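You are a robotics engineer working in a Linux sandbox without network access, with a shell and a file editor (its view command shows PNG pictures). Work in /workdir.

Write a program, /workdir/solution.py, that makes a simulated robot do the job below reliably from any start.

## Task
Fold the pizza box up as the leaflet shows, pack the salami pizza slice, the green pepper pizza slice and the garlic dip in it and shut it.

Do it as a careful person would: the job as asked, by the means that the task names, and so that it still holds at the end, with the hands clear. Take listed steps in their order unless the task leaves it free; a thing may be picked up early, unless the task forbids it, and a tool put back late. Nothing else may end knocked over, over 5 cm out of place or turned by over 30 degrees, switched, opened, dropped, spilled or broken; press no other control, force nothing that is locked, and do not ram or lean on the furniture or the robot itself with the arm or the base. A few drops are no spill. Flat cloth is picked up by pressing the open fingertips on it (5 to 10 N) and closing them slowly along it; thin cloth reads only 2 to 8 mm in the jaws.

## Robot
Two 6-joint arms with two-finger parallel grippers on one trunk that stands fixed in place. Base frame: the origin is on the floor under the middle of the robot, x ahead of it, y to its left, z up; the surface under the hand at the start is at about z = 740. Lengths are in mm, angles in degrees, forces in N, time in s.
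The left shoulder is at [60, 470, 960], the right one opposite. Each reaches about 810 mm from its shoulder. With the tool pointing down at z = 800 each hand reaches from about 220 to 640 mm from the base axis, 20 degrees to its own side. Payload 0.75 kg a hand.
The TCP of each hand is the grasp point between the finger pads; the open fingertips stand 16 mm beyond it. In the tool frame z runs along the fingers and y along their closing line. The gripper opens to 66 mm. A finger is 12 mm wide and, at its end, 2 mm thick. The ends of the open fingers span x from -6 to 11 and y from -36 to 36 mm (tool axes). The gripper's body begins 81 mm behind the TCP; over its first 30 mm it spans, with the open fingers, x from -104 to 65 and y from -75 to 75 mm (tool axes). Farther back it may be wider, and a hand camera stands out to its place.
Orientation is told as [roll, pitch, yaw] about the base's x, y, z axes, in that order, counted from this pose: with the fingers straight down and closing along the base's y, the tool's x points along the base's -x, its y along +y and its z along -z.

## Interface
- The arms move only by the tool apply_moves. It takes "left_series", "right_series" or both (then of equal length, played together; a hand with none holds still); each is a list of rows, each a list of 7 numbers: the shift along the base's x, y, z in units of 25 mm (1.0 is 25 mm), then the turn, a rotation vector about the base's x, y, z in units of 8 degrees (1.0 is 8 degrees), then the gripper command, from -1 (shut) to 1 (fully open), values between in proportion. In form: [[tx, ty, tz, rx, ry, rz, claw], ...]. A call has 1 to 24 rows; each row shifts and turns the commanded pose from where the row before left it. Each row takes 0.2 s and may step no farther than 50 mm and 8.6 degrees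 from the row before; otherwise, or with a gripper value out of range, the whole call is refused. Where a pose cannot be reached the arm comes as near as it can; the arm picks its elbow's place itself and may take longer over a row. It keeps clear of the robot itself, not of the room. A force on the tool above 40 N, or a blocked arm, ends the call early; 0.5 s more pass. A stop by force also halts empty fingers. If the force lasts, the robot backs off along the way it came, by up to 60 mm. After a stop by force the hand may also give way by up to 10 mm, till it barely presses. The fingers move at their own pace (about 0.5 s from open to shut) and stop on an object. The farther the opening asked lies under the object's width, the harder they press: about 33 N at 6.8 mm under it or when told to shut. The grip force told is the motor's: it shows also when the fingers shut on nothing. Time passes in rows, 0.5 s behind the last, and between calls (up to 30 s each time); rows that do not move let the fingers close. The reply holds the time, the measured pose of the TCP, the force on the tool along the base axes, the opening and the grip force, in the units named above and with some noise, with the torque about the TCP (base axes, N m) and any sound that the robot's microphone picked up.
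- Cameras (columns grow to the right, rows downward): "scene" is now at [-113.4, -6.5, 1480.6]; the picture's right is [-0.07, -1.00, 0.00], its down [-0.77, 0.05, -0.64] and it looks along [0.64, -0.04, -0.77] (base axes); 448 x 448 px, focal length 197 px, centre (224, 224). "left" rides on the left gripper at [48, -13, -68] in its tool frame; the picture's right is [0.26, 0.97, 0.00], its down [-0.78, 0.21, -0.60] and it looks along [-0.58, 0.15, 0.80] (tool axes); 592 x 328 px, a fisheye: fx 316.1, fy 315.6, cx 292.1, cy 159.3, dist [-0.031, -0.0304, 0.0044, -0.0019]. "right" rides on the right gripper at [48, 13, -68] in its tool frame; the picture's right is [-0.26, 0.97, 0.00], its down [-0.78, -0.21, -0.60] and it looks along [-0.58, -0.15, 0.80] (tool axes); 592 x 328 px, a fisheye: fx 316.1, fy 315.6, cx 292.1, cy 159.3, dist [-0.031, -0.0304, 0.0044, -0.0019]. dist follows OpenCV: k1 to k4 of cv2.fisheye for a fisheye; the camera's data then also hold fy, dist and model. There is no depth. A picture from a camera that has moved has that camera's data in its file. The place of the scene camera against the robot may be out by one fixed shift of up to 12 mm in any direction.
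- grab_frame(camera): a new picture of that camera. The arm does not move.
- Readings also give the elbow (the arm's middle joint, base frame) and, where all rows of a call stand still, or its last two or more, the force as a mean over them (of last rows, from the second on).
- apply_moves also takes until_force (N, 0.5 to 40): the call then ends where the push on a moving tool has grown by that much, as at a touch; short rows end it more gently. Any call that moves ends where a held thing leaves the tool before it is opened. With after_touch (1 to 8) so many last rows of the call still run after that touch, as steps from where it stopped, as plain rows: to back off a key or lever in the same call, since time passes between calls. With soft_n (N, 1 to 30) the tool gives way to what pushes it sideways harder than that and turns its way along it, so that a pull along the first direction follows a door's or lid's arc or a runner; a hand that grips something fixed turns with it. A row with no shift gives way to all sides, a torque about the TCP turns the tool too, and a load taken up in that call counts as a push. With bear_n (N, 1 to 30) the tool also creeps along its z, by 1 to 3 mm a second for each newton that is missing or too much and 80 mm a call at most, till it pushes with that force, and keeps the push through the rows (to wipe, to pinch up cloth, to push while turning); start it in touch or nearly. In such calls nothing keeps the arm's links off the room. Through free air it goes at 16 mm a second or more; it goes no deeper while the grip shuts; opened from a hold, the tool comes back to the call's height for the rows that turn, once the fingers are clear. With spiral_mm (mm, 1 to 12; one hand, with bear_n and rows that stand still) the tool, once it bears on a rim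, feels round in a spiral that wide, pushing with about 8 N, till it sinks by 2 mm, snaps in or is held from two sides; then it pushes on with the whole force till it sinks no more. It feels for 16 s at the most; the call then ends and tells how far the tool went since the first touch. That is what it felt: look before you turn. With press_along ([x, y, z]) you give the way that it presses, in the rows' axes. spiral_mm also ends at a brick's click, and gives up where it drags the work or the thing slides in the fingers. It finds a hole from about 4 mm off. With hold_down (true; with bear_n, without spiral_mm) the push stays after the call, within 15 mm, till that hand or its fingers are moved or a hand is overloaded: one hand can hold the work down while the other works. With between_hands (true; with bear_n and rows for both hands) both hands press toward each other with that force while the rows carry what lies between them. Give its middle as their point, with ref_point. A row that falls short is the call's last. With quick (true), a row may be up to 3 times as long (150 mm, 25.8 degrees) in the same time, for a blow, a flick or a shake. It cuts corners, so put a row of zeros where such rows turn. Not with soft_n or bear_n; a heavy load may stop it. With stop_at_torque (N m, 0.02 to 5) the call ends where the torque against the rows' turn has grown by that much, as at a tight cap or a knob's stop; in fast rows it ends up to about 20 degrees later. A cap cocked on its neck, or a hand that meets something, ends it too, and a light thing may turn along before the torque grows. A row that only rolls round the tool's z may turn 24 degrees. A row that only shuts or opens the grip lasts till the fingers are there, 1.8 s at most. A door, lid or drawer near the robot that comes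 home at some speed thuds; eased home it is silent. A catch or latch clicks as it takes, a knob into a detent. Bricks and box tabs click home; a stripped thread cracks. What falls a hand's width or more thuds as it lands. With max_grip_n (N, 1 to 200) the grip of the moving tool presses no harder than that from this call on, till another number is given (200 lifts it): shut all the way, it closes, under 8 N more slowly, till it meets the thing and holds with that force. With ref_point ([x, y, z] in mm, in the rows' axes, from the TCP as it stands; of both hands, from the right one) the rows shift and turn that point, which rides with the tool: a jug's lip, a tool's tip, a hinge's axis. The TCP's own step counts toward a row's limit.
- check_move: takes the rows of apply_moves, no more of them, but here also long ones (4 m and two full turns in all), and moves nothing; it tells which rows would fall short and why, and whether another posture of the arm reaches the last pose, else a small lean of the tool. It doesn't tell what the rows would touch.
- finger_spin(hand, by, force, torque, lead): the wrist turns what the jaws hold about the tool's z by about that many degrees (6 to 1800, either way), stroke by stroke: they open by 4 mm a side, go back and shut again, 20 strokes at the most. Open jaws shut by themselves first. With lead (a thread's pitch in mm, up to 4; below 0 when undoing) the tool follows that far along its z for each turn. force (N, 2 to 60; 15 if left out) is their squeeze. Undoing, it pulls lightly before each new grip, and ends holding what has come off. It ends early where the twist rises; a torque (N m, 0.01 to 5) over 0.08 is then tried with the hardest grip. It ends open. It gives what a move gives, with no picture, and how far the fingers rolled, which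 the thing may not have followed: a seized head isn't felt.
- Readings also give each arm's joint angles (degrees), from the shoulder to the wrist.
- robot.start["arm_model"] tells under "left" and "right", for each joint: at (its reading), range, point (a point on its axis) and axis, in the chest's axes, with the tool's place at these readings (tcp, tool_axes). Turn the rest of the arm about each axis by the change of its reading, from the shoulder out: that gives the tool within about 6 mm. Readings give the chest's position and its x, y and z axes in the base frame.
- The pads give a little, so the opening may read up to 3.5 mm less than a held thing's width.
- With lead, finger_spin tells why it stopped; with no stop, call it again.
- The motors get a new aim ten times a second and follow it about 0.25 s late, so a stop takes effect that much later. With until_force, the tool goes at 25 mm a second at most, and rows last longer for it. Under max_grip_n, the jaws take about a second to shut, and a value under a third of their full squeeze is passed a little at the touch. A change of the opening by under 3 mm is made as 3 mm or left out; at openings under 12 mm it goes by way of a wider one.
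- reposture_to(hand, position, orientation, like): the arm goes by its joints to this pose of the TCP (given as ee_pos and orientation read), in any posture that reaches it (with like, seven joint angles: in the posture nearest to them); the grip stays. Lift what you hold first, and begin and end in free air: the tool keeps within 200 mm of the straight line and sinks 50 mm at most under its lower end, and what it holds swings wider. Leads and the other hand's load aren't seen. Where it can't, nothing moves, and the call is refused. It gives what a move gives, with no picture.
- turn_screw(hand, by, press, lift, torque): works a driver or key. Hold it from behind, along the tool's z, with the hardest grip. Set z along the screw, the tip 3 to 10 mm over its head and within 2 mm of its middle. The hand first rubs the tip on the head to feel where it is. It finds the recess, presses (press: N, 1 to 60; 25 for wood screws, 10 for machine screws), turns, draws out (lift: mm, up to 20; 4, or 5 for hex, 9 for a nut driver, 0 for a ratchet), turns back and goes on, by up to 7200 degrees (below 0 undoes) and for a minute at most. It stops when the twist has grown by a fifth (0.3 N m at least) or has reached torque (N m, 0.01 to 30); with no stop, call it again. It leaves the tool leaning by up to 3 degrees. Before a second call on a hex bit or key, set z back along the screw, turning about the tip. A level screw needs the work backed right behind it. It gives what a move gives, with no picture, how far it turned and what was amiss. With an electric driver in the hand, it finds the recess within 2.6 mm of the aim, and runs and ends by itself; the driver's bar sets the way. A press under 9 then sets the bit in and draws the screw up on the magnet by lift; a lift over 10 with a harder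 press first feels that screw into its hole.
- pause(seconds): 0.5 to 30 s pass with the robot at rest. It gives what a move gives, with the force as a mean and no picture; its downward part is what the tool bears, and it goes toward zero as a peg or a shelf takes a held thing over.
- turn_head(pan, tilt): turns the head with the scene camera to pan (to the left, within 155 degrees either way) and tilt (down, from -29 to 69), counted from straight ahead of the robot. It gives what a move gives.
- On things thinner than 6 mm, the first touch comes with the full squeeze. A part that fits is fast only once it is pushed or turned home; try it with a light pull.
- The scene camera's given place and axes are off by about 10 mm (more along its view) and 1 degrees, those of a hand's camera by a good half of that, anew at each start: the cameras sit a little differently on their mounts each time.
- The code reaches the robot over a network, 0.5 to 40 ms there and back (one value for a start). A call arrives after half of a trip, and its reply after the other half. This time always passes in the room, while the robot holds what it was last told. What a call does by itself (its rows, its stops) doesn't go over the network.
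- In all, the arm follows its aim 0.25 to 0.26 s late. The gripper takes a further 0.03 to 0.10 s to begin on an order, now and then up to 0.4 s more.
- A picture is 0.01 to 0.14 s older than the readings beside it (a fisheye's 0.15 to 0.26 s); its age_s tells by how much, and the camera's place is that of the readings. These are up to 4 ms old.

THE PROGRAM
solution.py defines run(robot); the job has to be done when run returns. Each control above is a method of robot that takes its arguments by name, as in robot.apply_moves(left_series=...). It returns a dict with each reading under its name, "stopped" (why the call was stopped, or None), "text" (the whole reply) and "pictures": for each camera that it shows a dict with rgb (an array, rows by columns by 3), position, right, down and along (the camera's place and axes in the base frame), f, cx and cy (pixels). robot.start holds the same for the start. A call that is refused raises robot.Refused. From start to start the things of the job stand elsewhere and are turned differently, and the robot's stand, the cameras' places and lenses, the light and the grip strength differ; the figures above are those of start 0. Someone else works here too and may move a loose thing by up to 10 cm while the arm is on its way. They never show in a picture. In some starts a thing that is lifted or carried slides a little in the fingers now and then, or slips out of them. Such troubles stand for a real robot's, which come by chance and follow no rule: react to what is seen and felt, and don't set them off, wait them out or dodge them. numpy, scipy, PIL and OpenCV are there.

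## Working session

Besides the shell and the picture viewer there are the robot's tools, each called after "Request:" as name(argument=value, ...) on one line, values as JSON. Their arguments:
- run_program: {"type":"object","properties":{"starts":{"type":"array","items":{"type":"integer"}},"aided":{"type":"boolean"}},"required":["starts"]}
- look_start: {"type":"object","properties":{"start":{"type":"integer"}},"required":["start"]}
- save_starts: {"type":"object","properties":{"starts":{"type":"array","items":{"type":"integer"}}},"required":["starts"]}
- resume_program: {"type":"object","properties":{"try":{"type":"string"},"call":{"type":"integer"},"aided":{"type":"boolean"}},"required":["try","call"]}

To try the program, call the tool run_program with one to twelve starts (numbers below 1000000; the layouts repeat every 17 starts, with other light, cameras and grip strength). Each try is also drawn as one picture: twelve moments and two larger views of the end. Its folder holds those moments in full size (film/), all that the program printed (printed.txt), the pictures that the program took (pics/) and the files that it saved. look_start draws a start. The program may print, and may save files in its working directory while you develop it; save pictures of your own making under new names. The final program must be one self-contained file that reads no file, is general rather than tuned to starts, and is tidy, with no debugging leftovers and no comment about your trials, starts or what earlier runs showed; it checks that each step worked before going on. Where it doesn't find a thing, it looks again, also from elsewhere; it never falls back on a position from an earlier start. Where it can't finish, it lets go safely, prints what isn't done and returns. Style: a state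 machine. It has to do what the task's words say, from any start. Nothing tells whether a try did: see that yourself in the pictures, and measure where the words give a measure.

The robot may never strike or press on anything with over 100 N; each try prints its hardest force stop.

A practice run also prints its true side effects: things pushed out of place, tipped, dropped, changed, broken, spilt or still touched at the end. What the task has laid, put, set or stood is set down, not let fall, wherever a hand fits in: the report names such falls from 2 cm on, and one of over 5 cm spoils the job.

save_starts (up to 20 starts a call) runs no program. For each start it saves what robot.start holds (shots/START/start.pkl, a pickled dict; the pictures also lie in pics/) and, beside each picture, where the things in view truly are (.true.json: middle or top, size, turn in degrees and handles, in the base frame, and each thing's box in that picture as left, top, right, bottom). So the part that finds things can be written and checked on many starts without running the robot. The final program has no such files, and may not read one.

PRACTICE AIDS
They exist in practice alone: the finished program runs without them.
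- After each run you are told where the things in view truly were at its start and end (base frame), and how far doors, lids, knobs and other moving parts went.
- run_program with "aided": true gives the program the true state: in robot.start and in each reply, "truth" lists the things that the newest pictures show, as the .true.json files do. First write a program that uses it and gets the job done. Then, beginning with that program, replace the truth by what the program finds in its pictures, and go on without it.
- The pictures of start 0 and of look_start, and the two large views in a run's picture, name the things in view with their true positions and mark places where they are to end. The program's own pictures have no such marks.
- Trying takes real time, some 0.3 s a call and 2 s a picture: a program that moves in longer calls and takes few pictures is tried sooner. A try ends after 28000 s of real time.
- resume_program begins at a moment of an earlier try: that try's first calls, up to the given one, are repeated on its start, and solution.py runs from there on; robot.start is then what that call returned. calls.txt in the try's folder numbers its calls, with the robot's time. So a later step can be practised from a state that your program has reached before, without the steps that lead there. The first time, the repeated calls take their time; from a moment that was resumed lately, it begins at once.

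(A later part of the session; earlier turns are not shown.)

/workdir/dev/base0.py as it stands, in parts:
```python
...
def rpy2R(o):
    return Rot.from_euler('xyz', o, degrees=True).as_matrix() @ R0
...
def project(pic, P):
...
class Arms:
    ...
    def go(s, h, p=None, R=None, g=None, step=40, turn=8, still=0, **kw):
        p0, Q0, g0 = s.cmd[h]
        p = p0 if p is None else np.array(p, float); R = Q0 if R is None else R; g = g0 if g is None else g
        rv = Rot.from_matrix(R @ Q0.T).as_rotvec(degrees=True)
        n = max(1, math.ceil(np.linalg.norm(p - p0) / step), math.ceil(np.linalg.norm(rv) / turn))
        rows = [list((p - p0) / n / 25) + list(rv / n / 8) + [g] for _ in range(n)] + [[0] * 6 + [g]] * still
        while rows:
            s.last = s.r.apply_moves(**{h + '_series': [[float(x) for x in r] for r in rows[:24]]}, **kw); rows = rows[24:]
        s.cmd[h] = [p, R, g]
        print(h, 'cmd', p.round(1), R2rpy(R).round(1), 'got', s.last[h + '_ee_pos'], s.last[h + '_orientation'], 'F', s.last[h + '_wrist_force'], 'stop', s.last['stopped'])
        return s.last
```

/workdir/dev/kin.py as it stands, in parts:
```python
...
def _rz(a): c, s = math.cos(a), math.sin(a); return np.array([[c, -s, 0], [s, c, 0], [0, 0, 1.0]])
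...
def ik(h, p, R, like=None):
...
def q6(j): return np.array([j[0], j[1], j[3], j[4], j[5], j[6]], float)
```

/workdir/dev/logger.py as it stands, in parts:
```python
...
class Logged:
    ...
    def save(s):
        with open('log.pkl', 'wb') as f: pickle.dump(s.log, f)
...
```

Request:
run_program(starts=[3], aided=true)

```text
start 3: the program ran to its end; ended at 263 s after 247 calls; force stops 0; side effects: none; picture: runs/004_start3/film.png
truly, at the start (base frame, mm): pizza box middle [329.0, -65.0, 741.0], turned -5.0 degrees; salami pizza slice middle [440.0, 452.0, 761.0], turned -89.0 degrees; pizza box inside top [329.0, -63.0, 743.0], turned -5.0 degrees; green pepper pizza slice middle [353.0, 450.0, 761.0], turned 91.0 degrees; garlic dip middle [258.0, 449.0, 764.0], turned -89.0 degrees; pizza box left back ear middle [228.0, 60.0, 741.0], turned to 0.0 degrees (shut 90.0, open 0.0); pizza box back wall middle [339.0, 51.0, 741.0], turned to -0.0 degrees (shut 90.0, open 0.0); pizza box left side middle [218.0, -55.0, 741.0], turned to 0.0 degrees (shut 90.0, open 0.0); pizza box left lid wing middle [248.0, 174.0, 741.0], turned to 0.0 degrees (shut 90.0, open 0.0); pizza box lid middle [349.0, 162.0, 741.0], turned to 0.0 degrees (shut 90.0, open 0.0); pizza serving board middle [348.0, 450.0, 746.0], turned -89.0 degrees; pizza box right back ear middle [449.0, 41.0, 741.0], turned to 0.0 degrees (shut 90.0, open 0.0); pizza box right lid wing middle [450.0, 156.0, 741.0], turned to 0.0 degrees (shut 90.0, open 0.0); pizza box lid flap middle [358.0, 268.0, 741.0], turned to 0.0 degrees (shut 90.0, open 0.0); pizza box right side middle [440.0, -74.0, 741.0], turned to 0.0 degrees (shut 90.0, open 0.0); pizza box left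 front ear middle [208.0, -172.0, 741.0], turned to -0.0 degrees (shut 90.0, open 0.0)
truly, at the end (base frame, mm): pizza box middle [329.0, -65.0, 741.0], turned -5.0 degrees; salami pizza slice middle [440.0, 452.0, 761.0], turned -89.0 degrees; pizza box inside top [329.0, -63.0, 743.0], turned -5.0 degrees; green pepper pizza slice middle [353.0, 450.0, 761.0], turned 91.0 degrees; garlic dip middle [258.0, 449.0, 764.0], turned -89.0 degrees; pizza box front wall middle [319.0, -180.0, 741.0], turned to -0.0 degrees (shut 90.0, open 0.0); pizza box wall top middle [316.0, -208.0, 741.0], turned to -0.0 degrees (shut 90.0, open 0.0); pizza box inner wall middle [314.0, -236.0, 741.0], turned to 0.0 degrees (shut 90.0, open 0.0); pizza box left front ear middle [208.0, -172.0, 741.0], turned to -0.0 degrees (shut 90.0, open 0.0); pizza box right front ear middle [429.0, -191.0, 741.0], turned to -0.0 degrees (shut 90.0, open 0.0); pizza box left side middle [218.0, -55.0, 741.0], turned to 0.0 degrees (shut 90.0, open 0.0); pizza box right side middle [440.0, -74.0, 741.0], turned to 0.0 degrees (shut 90.0, open 0.0); pizza serving board middle [348.0, 450.0, 746.0], turned -89.0 degrees; pizza box back wall middle [339.0, 51.0, 741.0], turned to -0.0 degrees (shut 90.0, open 0.0); pizza box left back ear middle [228.0, 60.0, 741.0], turned to 0.0 degrees (shut 90.0, open 0.0); pizza box lid flap middle [358.0, 268.0, 741.0], turned to 0.0 degrees (shut 90.0, open 0.0)
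truly, parts that move: pizza box left back ear turns from 90 (shut) to 0 (open) degrees: 0 at the start, 0 to 0 on the way, 0 at the end; pizza box back wall turns from 90 (shut) to 0 (open) degrees: -0 at the start, -0 to -0 on the way, -0 at the end; pizza box left side turns from 90 (shut) to 0 (open) degrees: 0 at the start, 0 to 0 on the way, 0 at the end; pizza box left lid wing turns from 90 (shut) to 0 (open) degrees: 0 at the start, 0 to 0 on the way, 0 at the end; pizza box lid turns from 90 (shut) to 0 (open) degrees: 0 at the start, 0 to 0 on the way, 0 at the end; pizza box right back ear turns from 90 (shut) to 0 (open) degrees: 0 at the start, 0 to 0 on the way, 0 at the end; pizza box right lid wing turns from 90 (shut) to 0 (open) degrees: 0 at the start, 0 to 0 on the way, 0 at the end; pizza box lid flap turns from 90 (shut) to 0 (open) degrees: 0 at the start, 0 to 0 on the way, 0 at the end
 -267.3, 851.1] [8.7, 4.8, -34.7] F [5.4, 3.4, -0.6] stop None
right cmd [ 452.1 -260.7  836.9] [  8.5  10.7 -33.3] got [435.1, -268.0, 851.0] [8.7, 4.6, -34.9] F [6.6, 3.1, -1.3] stop None
right cmd [ 359.1 -101.5  887.4] [  3.9 -15.3   2.6] got [343.6, -115.1, 900.6] [4.9, -21.3, 1.6] F [-0.5, -3.3, -1.3] stop None
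right cmd [ 359.1 -101.5  887.4] [  3.9 -15.3   2.6] got [344.7, -114.1, 901.9] [4.9, -21.6, 1.6] F [-2.2, -3.7, -1.1] stop None
right cmd [ 384.7 -298.7  937.8] [  3.6 -24.7  27.3] got [371.3, -303.7, 956.3] [6.1, -30.7, 25.6] F [3.3, 3.9, -0.4] stop None
right cmd [ 384.7 -298.7  937.8] [  3.6 -24.7  27.3] got [370.9, -303.5, 956.2] [6.2, -30.7, 25.5] F [3.3, 3.3, -0.1] stop None
right cmd [ 475.7 -178.4  858.4] [-15.6   8.6 -30.5] got [458.9, -190.1, 876.4] [-14.7, 2.1, -29.0] F [-5.7, -5.9, 0.5] stop None
right cmd [ 475.7 -178.4  858.4] [-15.6   8.6 -30.5] got [459.8, -189.5, 876.6] [-14.7, 2.0, -29.4] F [-7.5, -4.9, -0.2] stop None
right cmd [ 395.5 -175.5  935.5] [-21.4  -0.   24.4] got [383.1, -182.8, 948.1] [-20.2, -5.5, 25.4] F [4.6, 5.2, -0.6] stop None
right cmd [ 395.5 -175.5  935.5] [-21.4  -0.   24.4] got [383.3, -183.3, 948.0] [-20.3, -5.5, 25.5] F [4.5, 5.7, -1.4] stop None
right cmd [ 315.4 -226.9  827.5] [ 11.3 -20.6 -10.5] got [301.8, -237.1, 846.7] [13.2, -26.8, -13.4] F [3.4, 2.6, -1.2] stop None
right cmd [ 315.4 -226.9  827.5] [ 11.3 -20.6 -10.5] got [301.8, -237.4, 846.6] [13.2, -27.1, -13.0] F [3.4, 4.4, -2.1] stop None
right cmd [ 454.7 -206.6  929.5] [ 13.3  20.8 -37.3] got [435.4, -215.3, 946.2] [13.3, 13.9, -39.5] F [-5.0, -2.3, 0.3] stop None
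right cmd [ 454.7 -206.6  929.5] [ 13.3  20.8 -37.3] got [435.8, -214.1, 946.3] [13.1, 14.2, -39.5] F [-5.7, -2.5, -0.3] stop None
right cmd [ 294.7 -303.1  924.3] [  6.7  -0.2 -33.6] got [282.9, -311.6, 945.5] [8.2, -6.8, -35.8] F [3.7, 2.4, 0.6] stop None
right cmd [ 294.7 -303.1  924.3] [  6.7  -0.2 -33.6] got [282.6, -312.4, 945.2] [8.1, -6.9, -35.7] F [3.7, 1.6, -0.2] stop None
right cmd [ 414.7 -243.7  905.3] [-2.   0.4 29. ] got [394.5, -252.5, 923.3] [0.0, -5.7, 28.1] F [-4.9, -1.5, -0.6] stop None
right cmd [ 414.7 -243.7  905.3] [-2.   0.4 29. ] got [394.9, -252.3, 923.3] [0.0, -5.6, 28.3] F [-5.0, -2.2, -0.6] stop None
right cmd [ 298.5 -181.1  843.7] [15.4 -0.6 48.9] got [287.7, -190.8, 867.2] [17.2, -6.6, 45.3] F [0.5, -0.2, 3.5] stop None
right cmd [ 298.5 -181.1  843.7] [15.4 -0.6 48.9] got [286.8, -190.5, 866.9] [17.5, -6.7, 45.3] F [1.0, 0.9, 2.4] stop None
```

```bash
cd /workdir/runs/004_start3; ls; head -24 printed.txt; cat > /workdir/dev/mont.py <<'EOF'
import sys,glob
from PIL import Image, ImageDraw
def mont(fs,out='/tmp/a.png',cols=3,scale=1.0,rot=True):
    ims=[]
    for f in fs:
        im=Image.open(f).convert('RGB')
        if rot and im.size[0]==592: im=im.rotate(180)
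        elif im.size==(448,448): im=im.crop((0,40,448,288)).resize((592,328),Image.LANCZOS)
        im=im.resize((int(im.size[0]*scale),int(im.size[1]*scale)),Image.LANCZOS)
        ImageDraw.Draw(im).text((30,3),f.split('/')[-1],fill=(255,0,0))
        ims.append(im)
    w,h=ims[0].size
    W=Image.new('RGB',(w*min(cols,len(ims)),h*((len(ims)+cols-1)//cols)))
    for j,im in enumerate(ims): W.paste(im,((j%cols)*w,(j//cols)*h))
    W.save(out)
if __name__=='__main__':
    mont(sys.argv[3:],cols=int(sys.argv[1]),scale=float(sys.argv[2]))
EOF
python3 /workdir/dev/mont.py 3 1 $(ls pics/*.png | sed -n 4,27p)
```

```text
calls.txt
film
film.png
log.pkl
pics
printed.txt
solution.py
left cmd [ 330.  420. 1000.] [0. 0. 0.] got [332.4, 417.9, 999.8] [0.2, 0.4, 0.0] F [5.5, -2.2, 1.1] stop None
right cmd [ 330. -100. 1000.] [ 0. 25.  0.] got [329.2, -98.7, 998.3] [-0.3, 25.3, -1.0] F [6.5, 6.7, 1.4] stop None
right cmd [ 330. -100.  920.] [ 0. 25.  0.] got [326.9, -100.8, 931.8] [0.9, 24.5, -0.4] F [0.4, 1.4, 3.3] stop None
right cmd [ 330. -200.  880.] [ 0. 25.  0.] got [327.9, -199.0, 882.7] [0.2, 25.5, -0.6] F [5.1, 4.7, -1.3] stop None
right cmd [330.   0. 880.] [ 0. 25.  0.] got [329.9, -2.9, 885.0] [0.3, 24.8, -0.3] F [-8.3, -9.9, -0.8] stop None
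right cmd [ 400. -150.  830.] [0. 0. 0.] got [398.6, -151.9, 828.9] [0.3, 0.9, -0.1] F [5.1, 5.8, -2.7] stop None
right cmd [ 400. -150.  830.] [ 0.  0. 45.] got [394.2, -153.2, 830.4] [1.5, 1.7, 44.9] F [-2.4, -1.4, -2.0] stop None
right cmd [ 330. -200.  830.] [ 0.  0. 90.] got [328.6, -202.9, 833.5] [2.7, 0.7, 89.1] F [5.0, 4.9, -2.6] stop None
right cmd [ 330. -200.  900.] [ 0.  0. 90.] got [326.9, -203.6, 900.2] [3.1, 1.0, 89.6] F [1.0, 0.8, -3.8] stop None
right cmd [ 350. -100.  830.] [  0.   0. 135.] got [348.7, -104.8, 835.7] [2.9, -0.3, 134.2] F [-4.1, -5.2, 0.5] stop None
right cmd [ 350. -250.  950.] [0. 0. 0.] got [347.2, -246.0, 953.8] [0.4, 0.8, 0.9] F [3.5, 3.6, -0.2] stop None
left cmd [330. 150. 950.] [ 0. 25.  0.] got [330.6, 153.0, 946.9] [0.9, 24.7, 0.2] F [-6.0, 4.8, -0.8] stop None
left cmd [330. 150. 880.] [ 0. 25.  0.] got [331.8, 152.1, 881.2] [0.7, 24.3, 0.8] F [-0.2, 0.4, 1.3] stop None
left cmd [330. 100. 850.] [  0.   0. -90.] got [330.7, 104.2, 840.5] [-1.5, 0.7, -89.3] F [4.6, -4.6, -1.6] stop None
left cmd [330. 380. 900.] [ 0. 25.  0.] got [329.5, 377.6, 897.4] [0.0, 25.1, -0.5] F [4.7, -2.1, -1.0] stop None
left cmd [400. 150. 950.] [  0. -55. -90.] got [399.6, 152.6, 946.1] [-2.5, -54.9, -87.6] F [-3.3, 2.1, 1.6] stop None
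right cmd [400. -30. 900.] [0. 0. 0.] got [397.0, -31.4, 904.4] [0.5, 0.4, 0.3] F [-7.2, -9.4, -1.4] stop None
right cmd [400. -30. 900.] [ 0.  0. 90.] got [396.3, -29.4, 903.5] [2.4, 0.8, 90.0] F [-3.1, -3.3, 0.7] stop None
right cmd [400. -30. 900.] [ 0.  0. 90.] got [395.9, -28.5, 903.3] [2.4, 0.5, 90.0] F [-4.7, -6.0, -1.8] stop None
right cmd [400. -30. 900.] [ 0.  0. 45.] got [395.9, -29.3, 893.3] [1.4, 1.7, 45.8] F [8.1, 11.0, 0.6] stop None
left cmd [ 330.  420. 1000.] [0. 0. 0.] got [327.1, 418.7, 996.9] [-0.2, 0.4, -0.6] F [-3.0, 0.4, -2.1] stop None
right cmd [ 380. -200.  880.] [0. 0. 0.] got [379.3, -197.8, 883.1] [0.3, 0.6, 0.6] F [5.0, 4.3, -1.5] stop None
right cmd [ 382. -200.  880.] [0. 0. 0.] got [378.4, -198.5, 882.8] [0.3, 0.6, 0.5] F [2.9, 2.5, -0.8] stop None
right cmd [ 384. -200.  880.] [0. 0. 0.] got [378.9, -199.0, 882.8] [0.3, 0.6, 0.4] F [0.7, 2.8, -1.4] stop None
```

View /tmp/a.png

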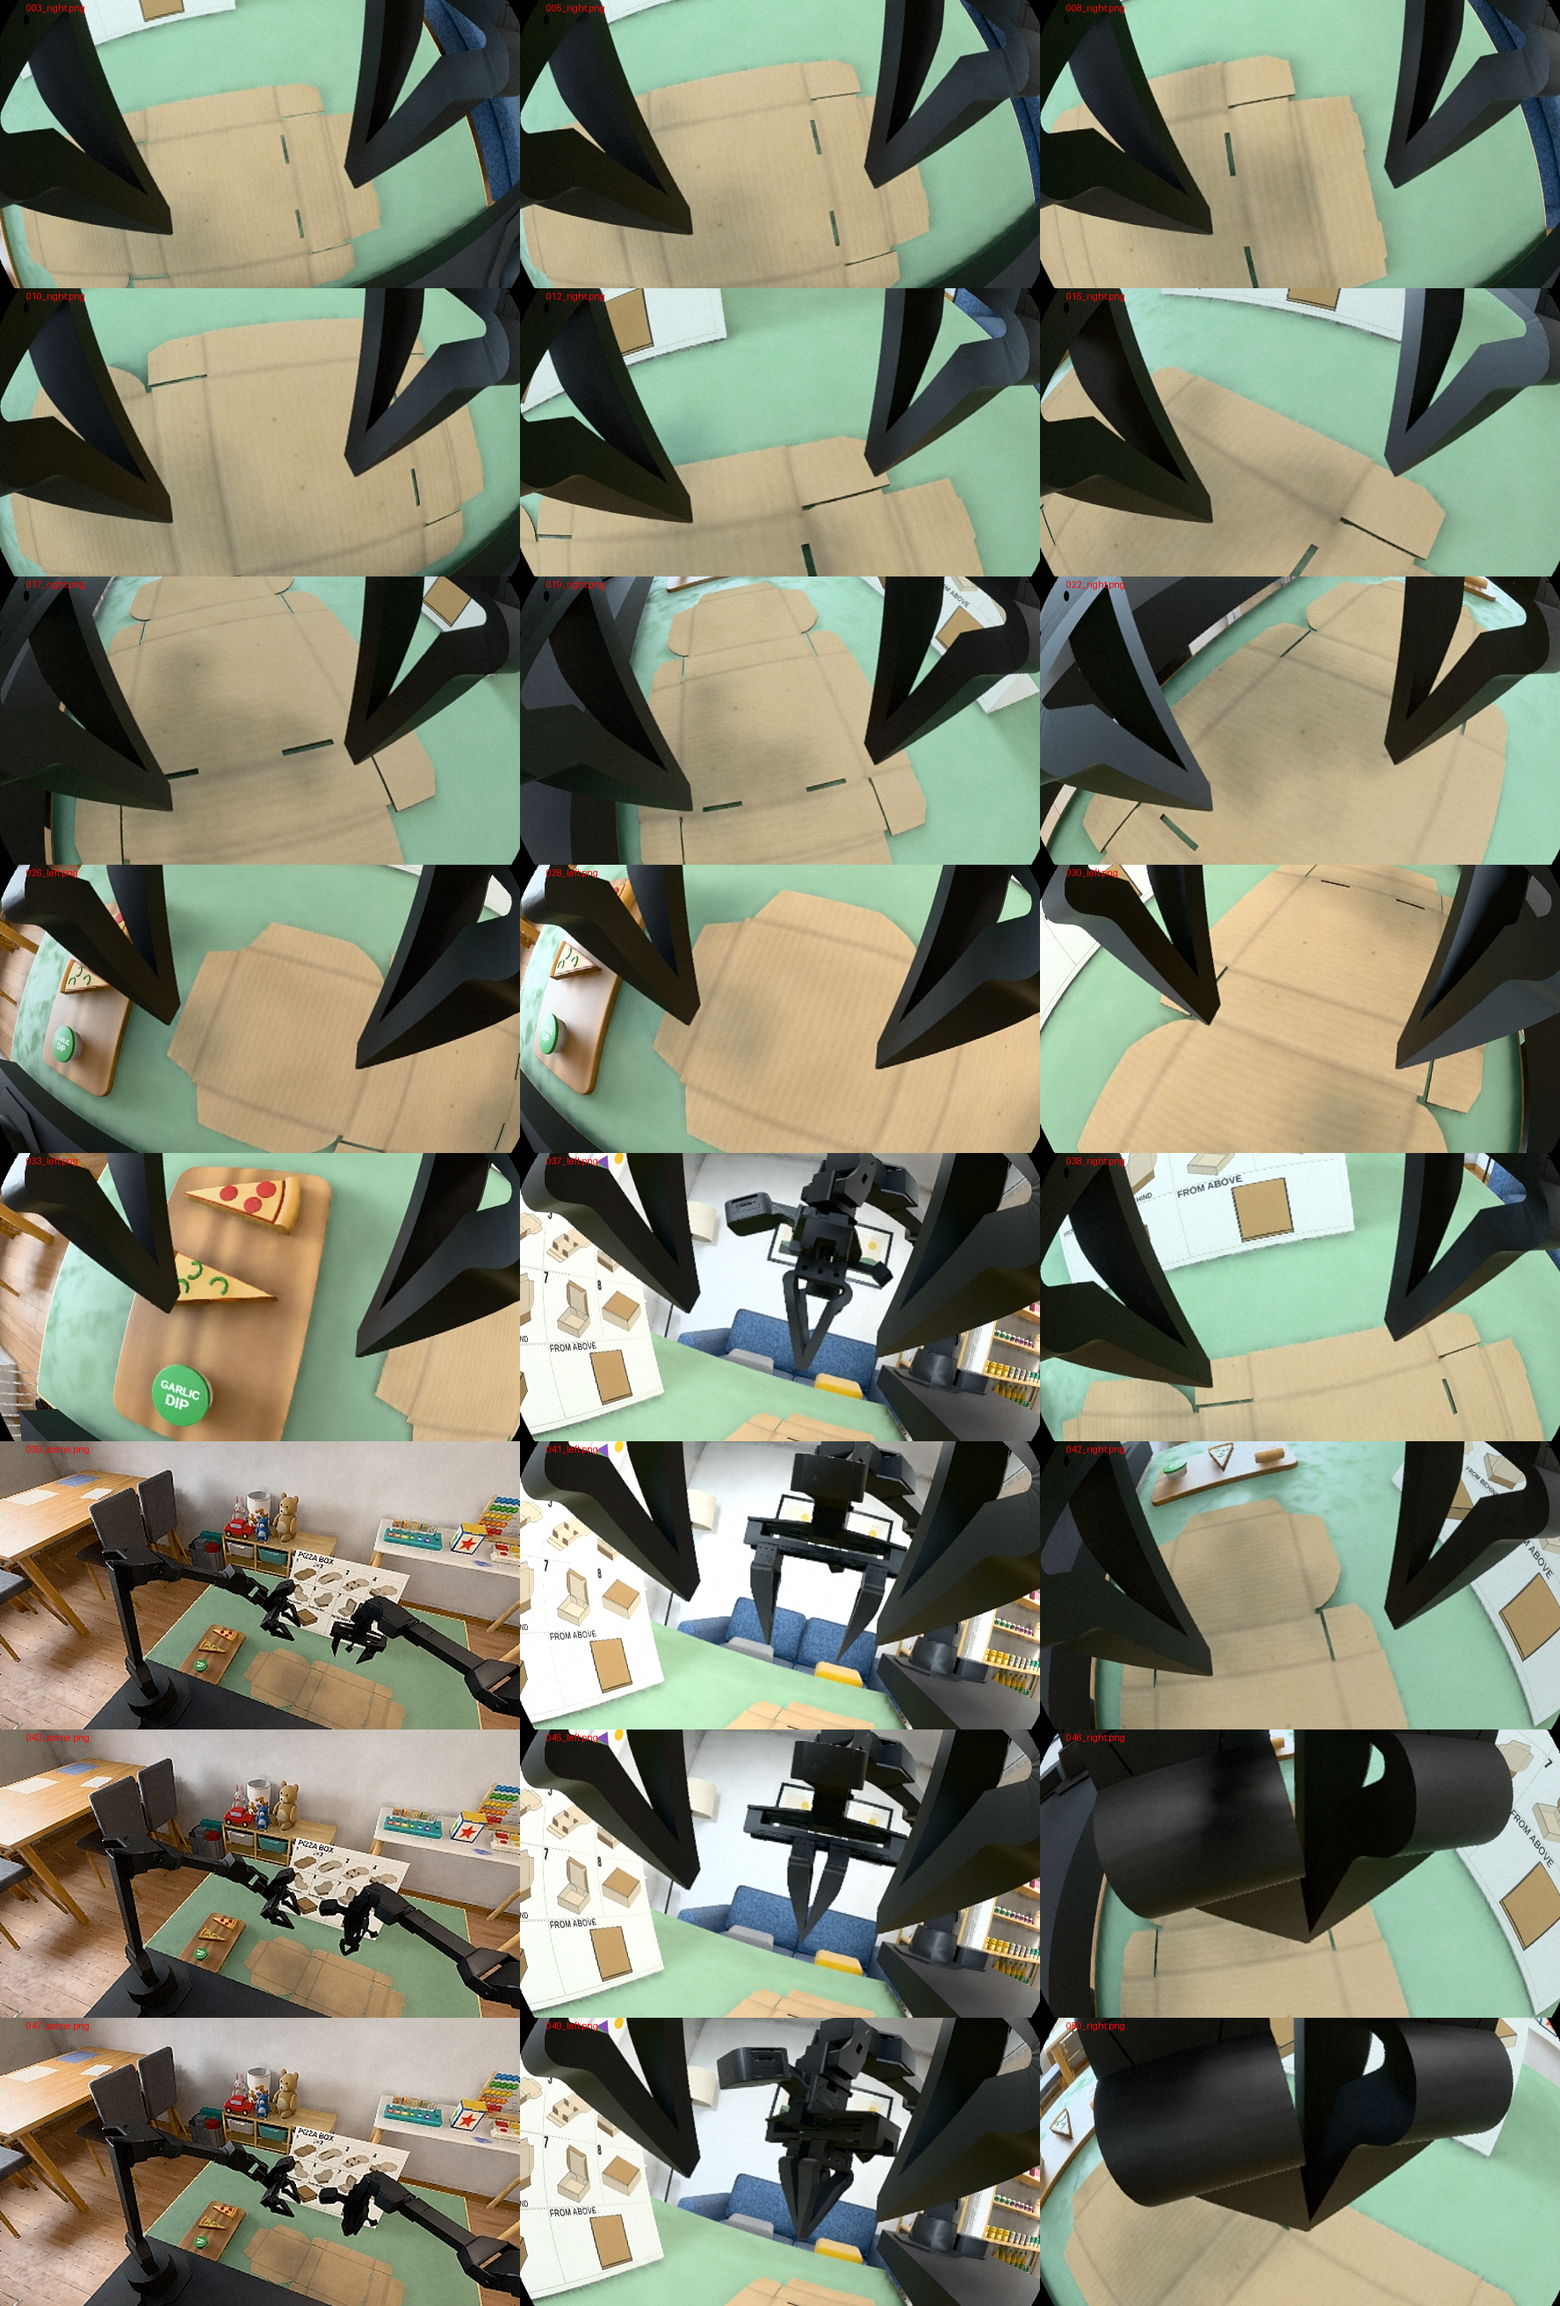

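```bash
cd /workdir/runs/004_start3; python3 -c "
from PIL import Image
W=Image.new('RGB',(1800,800))
for j,n in enumerate(['037','041','045']):
    W.paste(Image.open(f'pics/{n}_left.png').rotate(180).crop((230,0,440,280)).resize((600,800),Image.BICUBIC).point(lambda v:255*(v/255)**0.6),(600*j,0))
W.save('/tmp/a.png')
"
cd /workdir/dev; cat > an1.py <<'EOF'
exec(open('base0.py').read());exec(open('kin.py').read())
import pickle
np.set_printoptions(precision=1,suppress=True,linewidth=200)
L=pickle.load(open('../runs/004_start3/log.pkl','rb'))
s=L[0][2]; p=np.array(s['right_ee_pos']); R=rpy2R(s['right_orientation']); qp=q6(s['right_joint angles'])
n=0
for name,kw,r in L[1:]:
    if name!='apply_moves' or 'right_series' not in kw: continue
    for row in kw['right_series']:
        p=p+25*np.array(row[:3]); R=Rot.from_rotvec(8*np.array(row[3:6]),degrees=True).as_matrix()@R
    q=q6(r['right_joint angles']); qc=ik('right',p,R,q)
    n+=1
    if n<60 or 135<n<175: print(n,'dq',qc-qp,'err',q-qc,'perr',np.array(r['right_ee_pos'])-p,r['right_wrist_force'], r['text'][:r['text'].find('clock')])
    qp=qc
EOF
python3 an1.py
```

```text
1 dq [-20.7 -20.2  31.6  18.6   4.2 -17.1] err [ 0.1  0.3 -0.1  0.4 -0.1  0.9] perr [-0.8  1.3 -1.7] [6.5, 6.7, 1.4] 
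2 dq [  0.    2.2  11.6  -0.8 -13.1  -4.4] err [ 0.1 -1.9  0.9  0.5 -0.   0.7] perr [-3.1 -0.8 11.8] [0.4, 1.4, 3.3] 
3 dq [ -8.9  -9.6  24.7  -2.8 -12.2 -12.3] err [ 0.  -0.2 -0.   0.7  0.4  0.4] perr [-2.1  1.   2.7] [5.1, 4.7, -1.3] 
4 dq [ 15.7  34.  -62.7   5.4  22.8  23.2] err [-0.2 -1.9  2.8 -0.  -1.2 -0.2] perr [-0.1 -2.9  5. ] [-8.3, -9.9, -0.8] 
5 dq [ -9.7 -27.5  58.2 -20.4 -45.5 -12.4] err [-0.4  0.1  0.1  1.   0.3 -0.8] perr [-1.4 -1.9 -1.1] [5.1, 5.8, -2.7] 
6 dq [  0.   0.   0.   0.   0. -45.] err [-0.4 -0.   0.   1.6  1.8 -1.1] perr [-5.8 -3.2  0.4] [-2.4, -1.4, -2.0] 
7 dq [  1.7 -13.   22.7   0.   -9.7 -43.3] err [-0.9  0.5 -1.5  1.8  3.6 -1.1] perr [-1.4 -2.9  3.5] [5.0, 4.9, -2.6] 
8 dq [ 0.  -7.5 -4.6  0.  12.1  0. ] err [-0.8  1.  -1.4  1.6  3.4 -1.2] perr [-3.1 -3.6  0.2] [1.0, 0.8, -3.8] 
9 dq [  6.9  21.  -19.    0.   -2.  -38.1] err [-0.5  0.5 -1.9  0.7  4.3 -0.1] perr [-1.3 -4.8  5.7] [-4.1, -5.2, 0.5] 
10 dq [-14.7 -27.9  18.    0.    9.9 120.3] err [ 0.3  0.1 -0.9  0.9  1.2 -1. ] perr [-2.8  4.   3.8] [3.5, 3.6, -0.2] 
11 dq [ 15.1  41.5 -57.    0.   15.5  15.1] err [-0.1 -1.   1.1  0.7 -0.1 -0.4] perr [-3.  -1.4  4.4] [-7.2, -9.4, -1.4] 
12 dq [  0.   0.   0.   0.   0. -90.] err [-0.1  1.8 -3.9  1.4  4.3 -0.2] perr [-3.7  0.6  3.5] [-3.1, -3.3, 0.7] 
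13 dq [0. 0. 0. 0. 0. 0.] err [-0.1  1.8 -3.9  1.6  4.  -0.2] perr [-4.1  1.5  3.3] [-4.7, -6.0, -1.8] 
14 dq [ 0.  0.  0.  0. -0. 45.] err [-0.1  1.4 -1.3  1.5  1.5 -1.1] perr [-4.1  0.7 -6.7] [8.1, 11.0, 0.6] 
15 dq [-12.1 -26.7  50.4   0.  -23.7  32.9] err [-0.1  0.1 -0.7  0.8  0.9 -1.1] perr [-0.7  2.2  3.1] [5.0, 4.3, -1.5] 
16 dq [-0.2  0.3 -0.4  0.   0.1 -0.2] err [ 0.1 -0.3 -0.1  0.8  0.7 -0.7] perr [-3.6  1.5  2.8] [2.9, 2.5, -0.8] 
17 dq [-0.2  0.3 -0.4  0.   0.2 -0.2] err [ 0.2 -0.5  0.3  0.8  0.5 -0.5] perr [-5.1  1.   2.8] [0.7, 2.8, -1.4] 
18 dq [-0.2  0.3 -0.4  0.   0.2 -0.2] err [ 0.3 -0.8  0.7  0.8  0.5 -0.3] perr [-6.3  0.   2.9] [-2.2, -1.5, -2.5] 
19 dq [-0.2  0.3 -0.4  0.   0.2 -0.2] err [ 0.3 -1.   0.7  0.8  0.5 -0.2] perr [-6.8  0.6  4.6] [-3.6, -2.5, -1.4] 
20 dq [-0.2  0.3 -0.4  0.   0.2 -0.2] err [ 0.4 -1.3  0.7  0.8  0.5  0. ] perr [-6.7  1.6  6.2] [-4.4, -3.2, -0.3] 
21 dq [-0.2  0.3 -0.4  0.   0.2 -0.2] err [ 0.4 -1.4  0.8  0.8  0.3 -0. ] perr [-6.9  0.8  7.3] [-5.0, -3.2, -0.2] 
22 dq [-0.2  0.3 -0.4  0.   0.2 -0.2] err [ 0.3 -1.5  0.8  0.8  0.3 -0.1] perr [-6.5  0.4  6.9] [-5.3, -4.0, 0.5] 
23 dq [-0.2  0.3 -0.4  0.   0.2 -0.2] err [ 0.3 -1.6  0.9  0.8  0.4 -0.1] perr [-6.6  0.5  7.7] [-5.3, -4.4, -0.4] 
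24 dq [-0.2  0.3 -0.4  0.   0.2 -0.2] err [ 0.4 -1.5  1.   0.8  0.3  0.1] perr [-7.3  1.   7.3] [-5.4, -3.3, -0.8] 
25 dq [-0.2  0.3 -0.4  0.   0.2 -0.2] err [ 0.3 -1.6  0.9  0.8  0.4  0. ] perr [-7.2  0.7  7.6] [-4.6, -3.4, -0.9] 
26 dq [ 0.2 -0.3  0.4  0.  -0.2  0.2] err [ 0.2 -1.3  0.5  0.8  0.5 -0.1] perr [-4.9  0.8  7.6] [-2.4, -1.1, 1.3] 
27 dq [ 0.2 -0.3  0.4  0.  -0.2  0.2] err [ 0.  -1.1  0.1  0.8  0.6 -0.3] perr [-2.4  1.4  7.7] [1.7, 1.8, 0.9] 
28 dq [ 0.2 -0.3  0.4  0.  -0.2  0.2] err [-0.2 -0.8 -0.2  0.8  0.6 -0.5] perr [-1.3  0.6  6.6] [2.3, 2.4, 0.1] 
29 dq [ 0.2 -0.3  0.4  0.  -0.2  0.2] err [-0.3 -0.5 -0.2  0.8  0.7 -0.6] perr [-1.1 -0.8  4.6] [4.4, 3.3, -0.5] 
30 dq [ 0.2 -0.3  0.4  0.  -0.2  0.2] err [-0.5 -0.4  0.   0.8  0.7 -0.8] perr [-0.9 -2.1  2.9] [5.4, 3.6, -0.8] 
31 dq [ 0.2 -0.3  0.4  0.  -0.2  0.2] err [-0.5 -0.3 -0.1  0.8  0.7 -0.8] perr [-0.5 -2.1  3.2] [6.1, 3.1, -0.3] 
32 dq [ 0.2 -0.3  0.4  0.  -0.2  0.2] err [-0.4 -0.3 -0.1  0.8  0.7 -0.7] perr [-0.4 -1.9  3. ] [5.4, 4.6, -1.5] 
33 dq [ 0.2 -0.3  0.4  0.  -0.2  0.2] err [-0.3 -0.2 -0.3  0.8  0.7 -0.6] perr [-0.6 -0.2  3.3] [5.6, 3.9, -0.1] 
34 dq [ 0.2 -0.3  0.4  0.  -0.2  0.2] err [-0.3 -0.3 -0.1  0.8  0.7 -0.6] perr [-1.4 -0.9  2.9] [6.1, 3.4, -1.2] 
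35 dq [ 0.2 -0.3  0.4  0.  -0.1  0.2] err [-0.3 -0.3 -0.2  0.8  0.8 -0.6] perr [-1.3 -0.9  3.5] [5.5, 3.5, -1.5] 
36 dq [ 0.2 -0.3  0.4  0.  -0.1  0.2] err [-0.2 -0.3 -0.1  0.8  0.8 -0.5] perr [-1.4 -0.7  3.2] [6.8, 3.8, -1.5] 
37 dq [ 0.2 -0.2  0.4  0.  -0.1  0.2] err [-0.2 -0.2 -0.2  0.8  0.7 -0.5] perr [-1.1 -0.6  3.5] [5.9, 4.8, -0.9] 
38 dq [ 0.2 -0.2  0.4  0.  -0.1  0.2] err [-0.3 -0.3 -0.2  0.8  0.8 -0.5] perr [-1.1 -0.4  3.3] [5.3, 3.8, -1.3] 
39 dq [ 0.2 -0.2  0.4  0.  -0.1  0.2] err [-0.4 -0.3 -0.2  0.8  0.7 -0.7] perr [-1.1 -1.3  3.5] [6.0, 3.8, -1.9] 
40 dq [ 0.2 -0.2  0.4  0.  -0.1  0.2] err [-0.4 -0.4 -0.1  0.8  0.7 -0.7] perr [-1.  -1.3  3.5] [4.2, 3.4, -1.7] 
41 dq [ 0.2 -0.2  0.4  0.  -0.1  0.2] err [-0.3 -0.3 -0.2  0.7  0.7 -0.6] perr [-0.7 -0.9  3.5] [5.4, 4.4, -1.7] 
42 dq [ 0.2 -0.2  0.4  0.  -0.1  0.2] err [-0.3 -0.2 -0.3  0.7  0.6 -0.6] perr [-0.1 -0.7  3. ] [5.2, 3.2, -1.7] 
43 dq [ 0.2 -0.2  0.4  0.  -0.1  0.2] err [-0.3 -0.3 -0.2  0.7  0.8 -0.6] perr [-0.7 -0.8  3.4] [5.7, 4.3, -1.7] 
44 dq [ 0.2 -0.2  0.4  0.  -0.1  0.2] err [-0.3 -0.3 -0.4  0.7  0.8 -0.6] perr [-0.4 -0.5  3.9] [6.1, 3.5, -1.1] 
45 dq [ 0.2 -0.2  0.4  0.  -0.1  0.2] err [-0.3 -0.3 -0.2  0.7  0.7 -0.6] perr [-0.8 -0.6  3.3] [4.9, 3.7, -2.2] 
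46 dq [-0.2  0.2 -0.4  0.   0.1 -0.2] err [-0.1 -0.6  0.2  0.7  0.6 -0.4] perr [-3.  -0.7  3.3] [1.8, 1.5, -1.6] 
47 dq [-0.2  0.2 -0.4  0.   0.1 -0.2] err [ 0.1 -0.8  0.6  0.7  0.6 -0.2] perr [-5.3 -1.   3.3] [-1.6, -1.1, -1.5] 
48 dq [-0.2  0.2 -0.4  0.   0.1 -0.2] err [ 0.3 -1.1  0.5  0.7  0.6 -0. ] perr [-6.1  0.1  5.4] [-2.1, -2.6, -1.7] 
49 dq [-0.2  0.2 -0.4  0.   0.1 -0.2] err [ 0.5 -1.3  0.7  0.7  0.6  0.1] perr [-7.3  0.5  6. ] [-4.0, -1.9, -0.2] 
50 dq [-0.2  0.2 -0.4  0.   0.1 -0.2] err [ 0.4 -1.6  0.7  0.7  0.6  0.1] perr [-6.9  1.2  8. ] [-4.9, -2.7, 0.4] 
51 dq [-0.2  0.2 -0.4  0.   0.1 -0.2] err [ 0.2 -1.5  0.7  0.8  0.6 -0.3] perr [-6.5  0.1  8. ] [-4.8, -3.4, -0.5] 
52 dq [-0.2  0.2 -0.4  0.   0.1 -0.2] err [ 0.2 -1.5  0.6  0.8  0.7 -0.3] perr [-5.9 -0.1  8.1] [-4.5, -3.5, 0.3] 
53 dq [-0.2  0.2 -0.4  0.   0.1 -0.2] err [ 0.2 -1.4  0.7  0.8  0.7 -0.3] perr [-6.  -0.1  7.6] [-4.6, -3.7, -0.2] 
54 dq [-0.2  0.2 -0.4  0.   0.1 -0.2] err [ 0.2 -1.5  0.5  0.8  0.9 -0.3] perr [-5.8  0.2  8.5] [-4.7, -3.6, -0.5] 
55 dq [-0.2  0.3 -0.4  0.   0.1 -0.2] err [ 0.2 -1.4  0.6  0.8  0.7 -0.3] perr [-6.2  0.1  7.6] [-5.4, -3.6, 0.1] 
56 dq [ 0.2  0.2 -0.3  0.   0.1  0.2] err [ 0.  -1.3  0.5  0.8  0.7 -0.5] perr [-4.6 -0.5  7.8] [-5.4, -3.6, 0.1] 
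57 dq [ 0.2  0.2 -0.3  0.   0.1  0.2] err [-0.2 -1.2  0.5  0.8  0.7 -0.7] perr [-3.8 -1.7  7.5] [-4.7, -3.3, -0.9] 
58 dq [ 0.2  0.2 -0.3  0.   0.1  0.2] err [-0.4 -1.4  0.5  0.9  0.7 -0.8] perr [-2.8 -2.9  8. ] [-3.7, -3.8, 0.0] 
59 dq [ 0.2  0.2 -0.3  0.   0.1  0.2] err [-0.5 -1.4  0.3  0.9  0.9 -0.9] perr [-2.5 -3.   8.8] [-3.9, -4.5, 0.0] 
136 dq [  2.9  13.4  -5.2 -25.1  10.  -29.8] err [-0.8 -1.3  0.1  2.4  1.2 -1.6] perr [-4.1 -2.3  8.1] [-3.8, -4.2, -0.4] 
137 dq [0. 0. 0. 0. 0. 0.] err [-0.8 -1.3  0.1  2.2  1.3 -1.7] perr [-3.8 -2.6  8.3] [-3.8, -4.5, 1.2] 
138 dq [ -6.1 -15.3  11.7  51.5 -33.3  61. ] err [ 0.3 -0.3 -0.  -1.8  0.2  1.8] perr [-0.4 -2.5  0.9] [4.8, 3.2, -2.0] 
139 dq [0. 0. 0. 0. 0. 0.] err [ 0.3 -0.3  0.1 -1.8 -0.   1.9] perr [-0.1 -2.4  0.9] [4.8, 2.9, -0.8] 
140 dq [-10.9  15.1 -30.8 -34.9  56.9 -51.2] err [ 0.2 -1.1  0.6  1.5  0.4  0.3] perr [-6.   4.8  6.9] [-6.8, -2.2, -0.3] 
141 dq [0. 0. 0. 0. 0. 0.] err [ 0.2 -1.   0.4  1.3  0.6 -0.1] perr [-5.4  4.   6.6] [-6.7, -3.4, -0.8] 
142 dq [ 21.8  -3.9  24.1  -3.3 -25.1  17.3] err [-0.5 -1.1 -0.   1.2  0.8 -1.4] perr [-1.  -0.4  7.8] [3.5, 3.1, -0.1] 
143 dq [0. 0. 0. 0. 0. 0.] err [-0.4 -1.1 -0.   1.1  0.7 -1.2] perr [-0.7 -0.5  7.8] [3.4, 2.4, -1.1] 
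144 dq [-24.3 -10.9  -5.9  37.8   5.9 -35. ] err [-0.1  0.2  0.4  0.6  0.7  0.3] perr [-4.4 -1.  -1.8] [-1.1, -0.2, -2.0] 
145 dq [0. 0. 0. 0. 0. 0.] err [-0.1  0.2  0.2  0.8  1.   0.2] perr [-4.8 -0.1 -0.6] [-0.8, -0.4, -2.6] 
146 dq [  6.9   4.3  12.3 -14.5 -30.6  39.5] err [-0.3 -1.9  0.6  0.9  0.2 -0.7] perr [-0.3 -0.2 11.9] [0.4, -1.3, 2.4] 
147 dq [0. 0. 0. 0. 0. 0.] err [-0.3 -1.8  0.6  0.7  0.2 -0.4] perr [-0.2 -0.6 11.4] [0.1, -1.3, 1.9] 
148 dq [ 18.2  11.1 -39.4 -11.1  43.4  24.3] err [-0.  -1.3  0.9  0.2 -0.1 -0.3] perr [-2.4 -2.9  6. ] [-5.8, -6.3, -1.3] 
149 dq [0. 0. 0. 0. 0. 0.] err [-0.  -1.2  0.8  0.2  0.1 -0.3] perr [-2.3 -2.9  6.5] [-4.8, -7.0, -1.0] 
150 dq [-21.9 -21.9  52.5  27.3 -53.4 -74.9] err [-0.4 -0.3 -0.4  0.9  1.8 -0.8] perr [-2.1  0.1  4.2] [5.7, 1.7, -2.7] 
151 dq [0. 0. 0. 0. 0. 0.] err [-0.4 -0.5 -0.2  1.4  1.7 -1.1] perr [-3.2  0.5  4.5] [4.8, 3.1, -1.4] 
152 dq [ 20.4  13.8 -32.7  -8.9  47.5  93.1] err [ 0.4 -1.5  0.4 -1.   0.2  0.8] perr [-1.9 -2.4  8.4] [-4.1, -4.8, -1.6] 
153 dq [0. 0. 0. 0. 0. 0.] err [ 0.4 -1.5  0.4 -0.8  0.2  0.9] perr [-2.1 -2.1  8.3] [-4.4, -5.3, -0.2] 
154 dq [ -7.6 -25.1  45.4 -39.6 -48.6  14. ] err [ 1.3 -1.3 -0.5 -0.2  2.   0.5] perr [-3.6  3.4  9. ] [3.6, 3.2, -1.6] 
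155 dq [0. 0. 0. 0. 0. 0.] err [ 1.3 -1.5 -0.2 -0.7  1.6  0.6] perr [-3.6  2.6  9.1] [3.6, 3.9, -1.4] 
156 dq [ -7.   10.9  -6.   23.1  -0.9 -85.2] err [-0.2 -2.   0.6  2.4  1.6 -2. ] perr [-6.2  0.4  9.2] [-4.9, -1.7, 0.5] 
157 dq [0. 0. 0. 0. 0. 0.] err [-0.2 -2.   0.5  2.5  1.6 -2.2] perr [-6.3  0.6  9.2] [-4.0, -2.2, 0.5] 
158 dq [ 29.8  24.3 -46.9 -18.9  46.6  10.2] err [-0.7 -1.1  0.4  1.5  0.5 -0.9] perr [-1.  -3.8  6.4] [-2.8, -5.0, 1.1] 
159 dq [0. 0. 0. 0. 0. 0.] err [-0.7 -0.9  0.1  1.4  0.7 -1. ] perr [-0.5 -3.3  6.7] [-2.3, -6.3, 0.6] 
160 dq [-10.1   0.6  -6.7  13.1  -1.  -20.1] err [-0.3 -0.6 -0.1  0.9  1.1 -0.5] perr [-2.2 -1.9  5.5] [-4.8, -5.7, -0.8] 
161 dq [0. 0. 0. 0. 0. 0.] err [-0.3 -0.5 -0.2  1.4  1.1 -0.6] perr [-3.3 -0.9  5.4] [-4.9, -6.0, -0.6] 
162 dq [-19.9  -5.8   3.7   3.5  -2.6   0.4] err [-0.3  0.8 -0.   1.2  1.2 -0.9] perr [-5.  -1.9 -6.3] [-0.6, -0.5, -3.3] 
163 dq [0. 0. 0. 0. 0. 0.] err [-0.3  0.8 -0.   1.3  1.2 -0.9] perr [-5.1 -1.7 -6.3] [0.6, 2.0, -2.6] 
164 dq [  8.  -20.   37.8  26.8 -41.   -9.1] err [-0.9  0.2 -0.8  1.   1.9 -0.8] perr [ 0.8 -1.9  2.2] [4.1, 4.1, 0.1] 
165 dq [0. 0. 0. 0. 0. 0.] err [-0.9  0.2 -0.6  1.4  1.7 -0.9] perr [ 0.3 -1.7  2.1] [5.1, 4.4, -1.9] Traceback (most recent call last):
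  File "/workdir/dev/an1.py", line 13, in <module>
    if n<60 or 135<n<175: print(n,'dq',qc-qp,'err',q-qc,'perr',np.array(r['right_ee_pos'])-p,r['right_wrist_force'], r['text'][:r['text'].find('clock')])
                                       ~~^~~
TypeError: unsupported operand type(s) for -: 'NoneType' and 'float'
```

View /tmp/a.png

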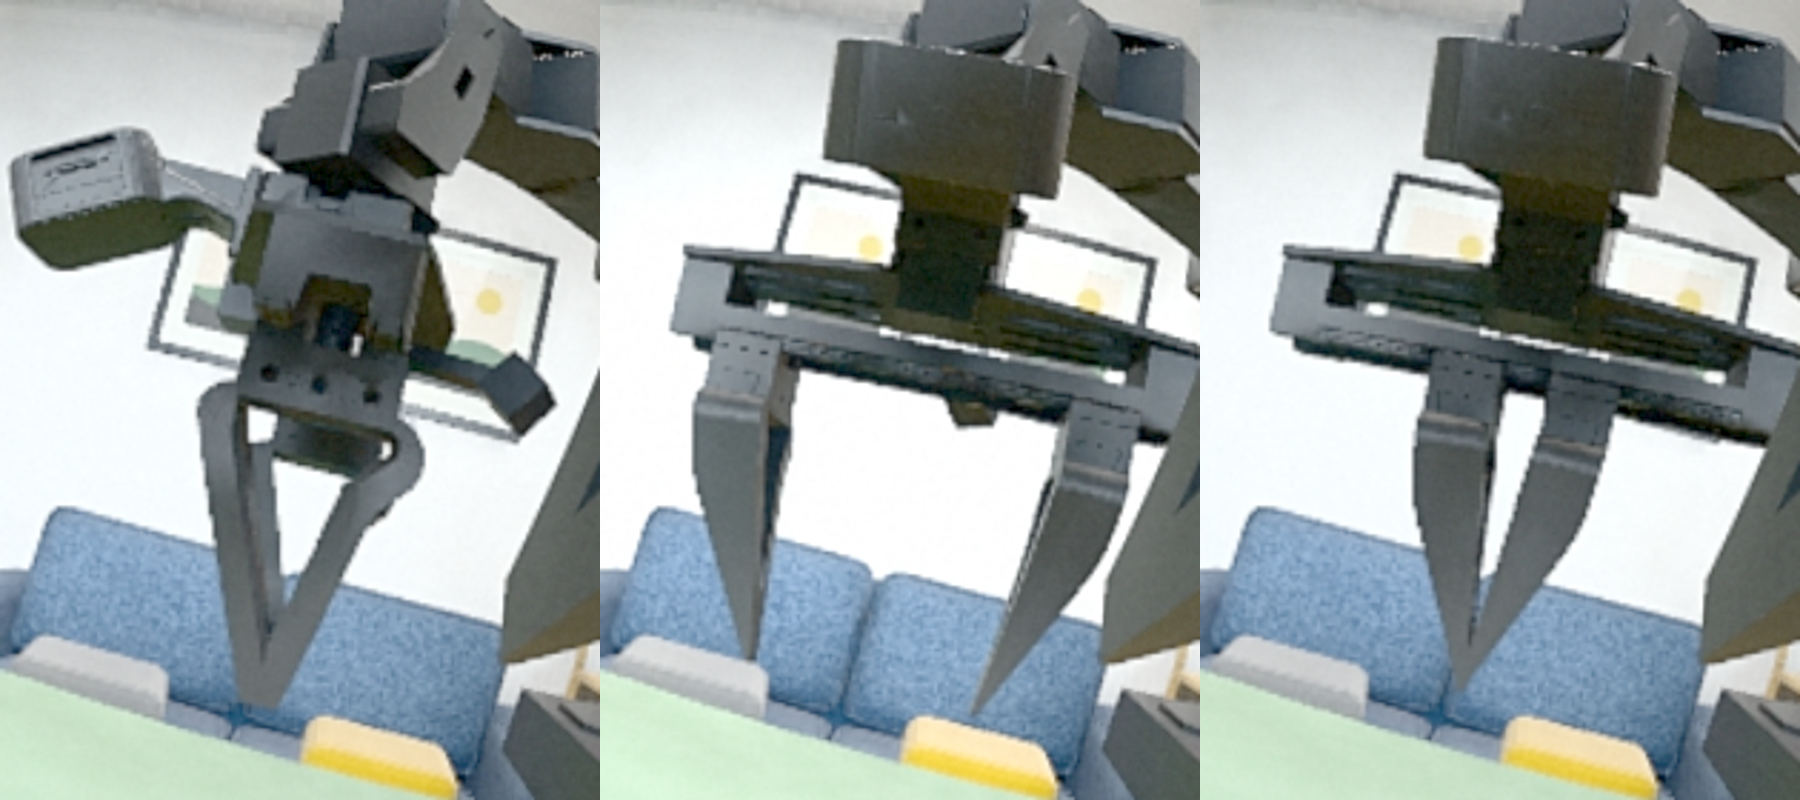

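```bash
cd /workdir/dev; cat > an2.py <<'EOF'
exec(open('base0.py').read());exec(open('kin.py').read())
import pickle
from scipy.optimize import least_squares
np.set_printoptions(precision=1,suppress=True,linewidth=200)
L=pickle.load(open('../runs/004_start3/log.pkl','rb'))
pics=[(c,p) for n,kw,r in L[1:] if n=='grab_frame' for c,p in r['pictures'].items()]
C=np.array([329,-65,0.]); Rb=_rz(math.radians(-5))
def rect(p,s=2.5):
    U,V=np.meshgrid(np.arange(160,-160,-1/s),np.arange(380,-220,-1/s),indexing='ij')
    P=np.c_[U.ravel(),V.ravel(),np.full(U.size,743.)]@Rb.T+C
    uv=project(p,P).reshape(U.shape+(2,)).astype(np.float32)
    return cv2.remap(np.ascontiguousarray(p['rgb']),uv[...,0],uv[...,1],cv2.INTER_CUBIC)
ims=[rect(pics[i][1],1.5) for i in [1,2,3,7,9,10]]
cv2.imwrite('/tmp/a.png',np.vstack([np.hstack(ims[i:i+2]) for i in (0,2,4)])[...,::-1])
EOF
python3 an2.py
```

```text
(no output)
```

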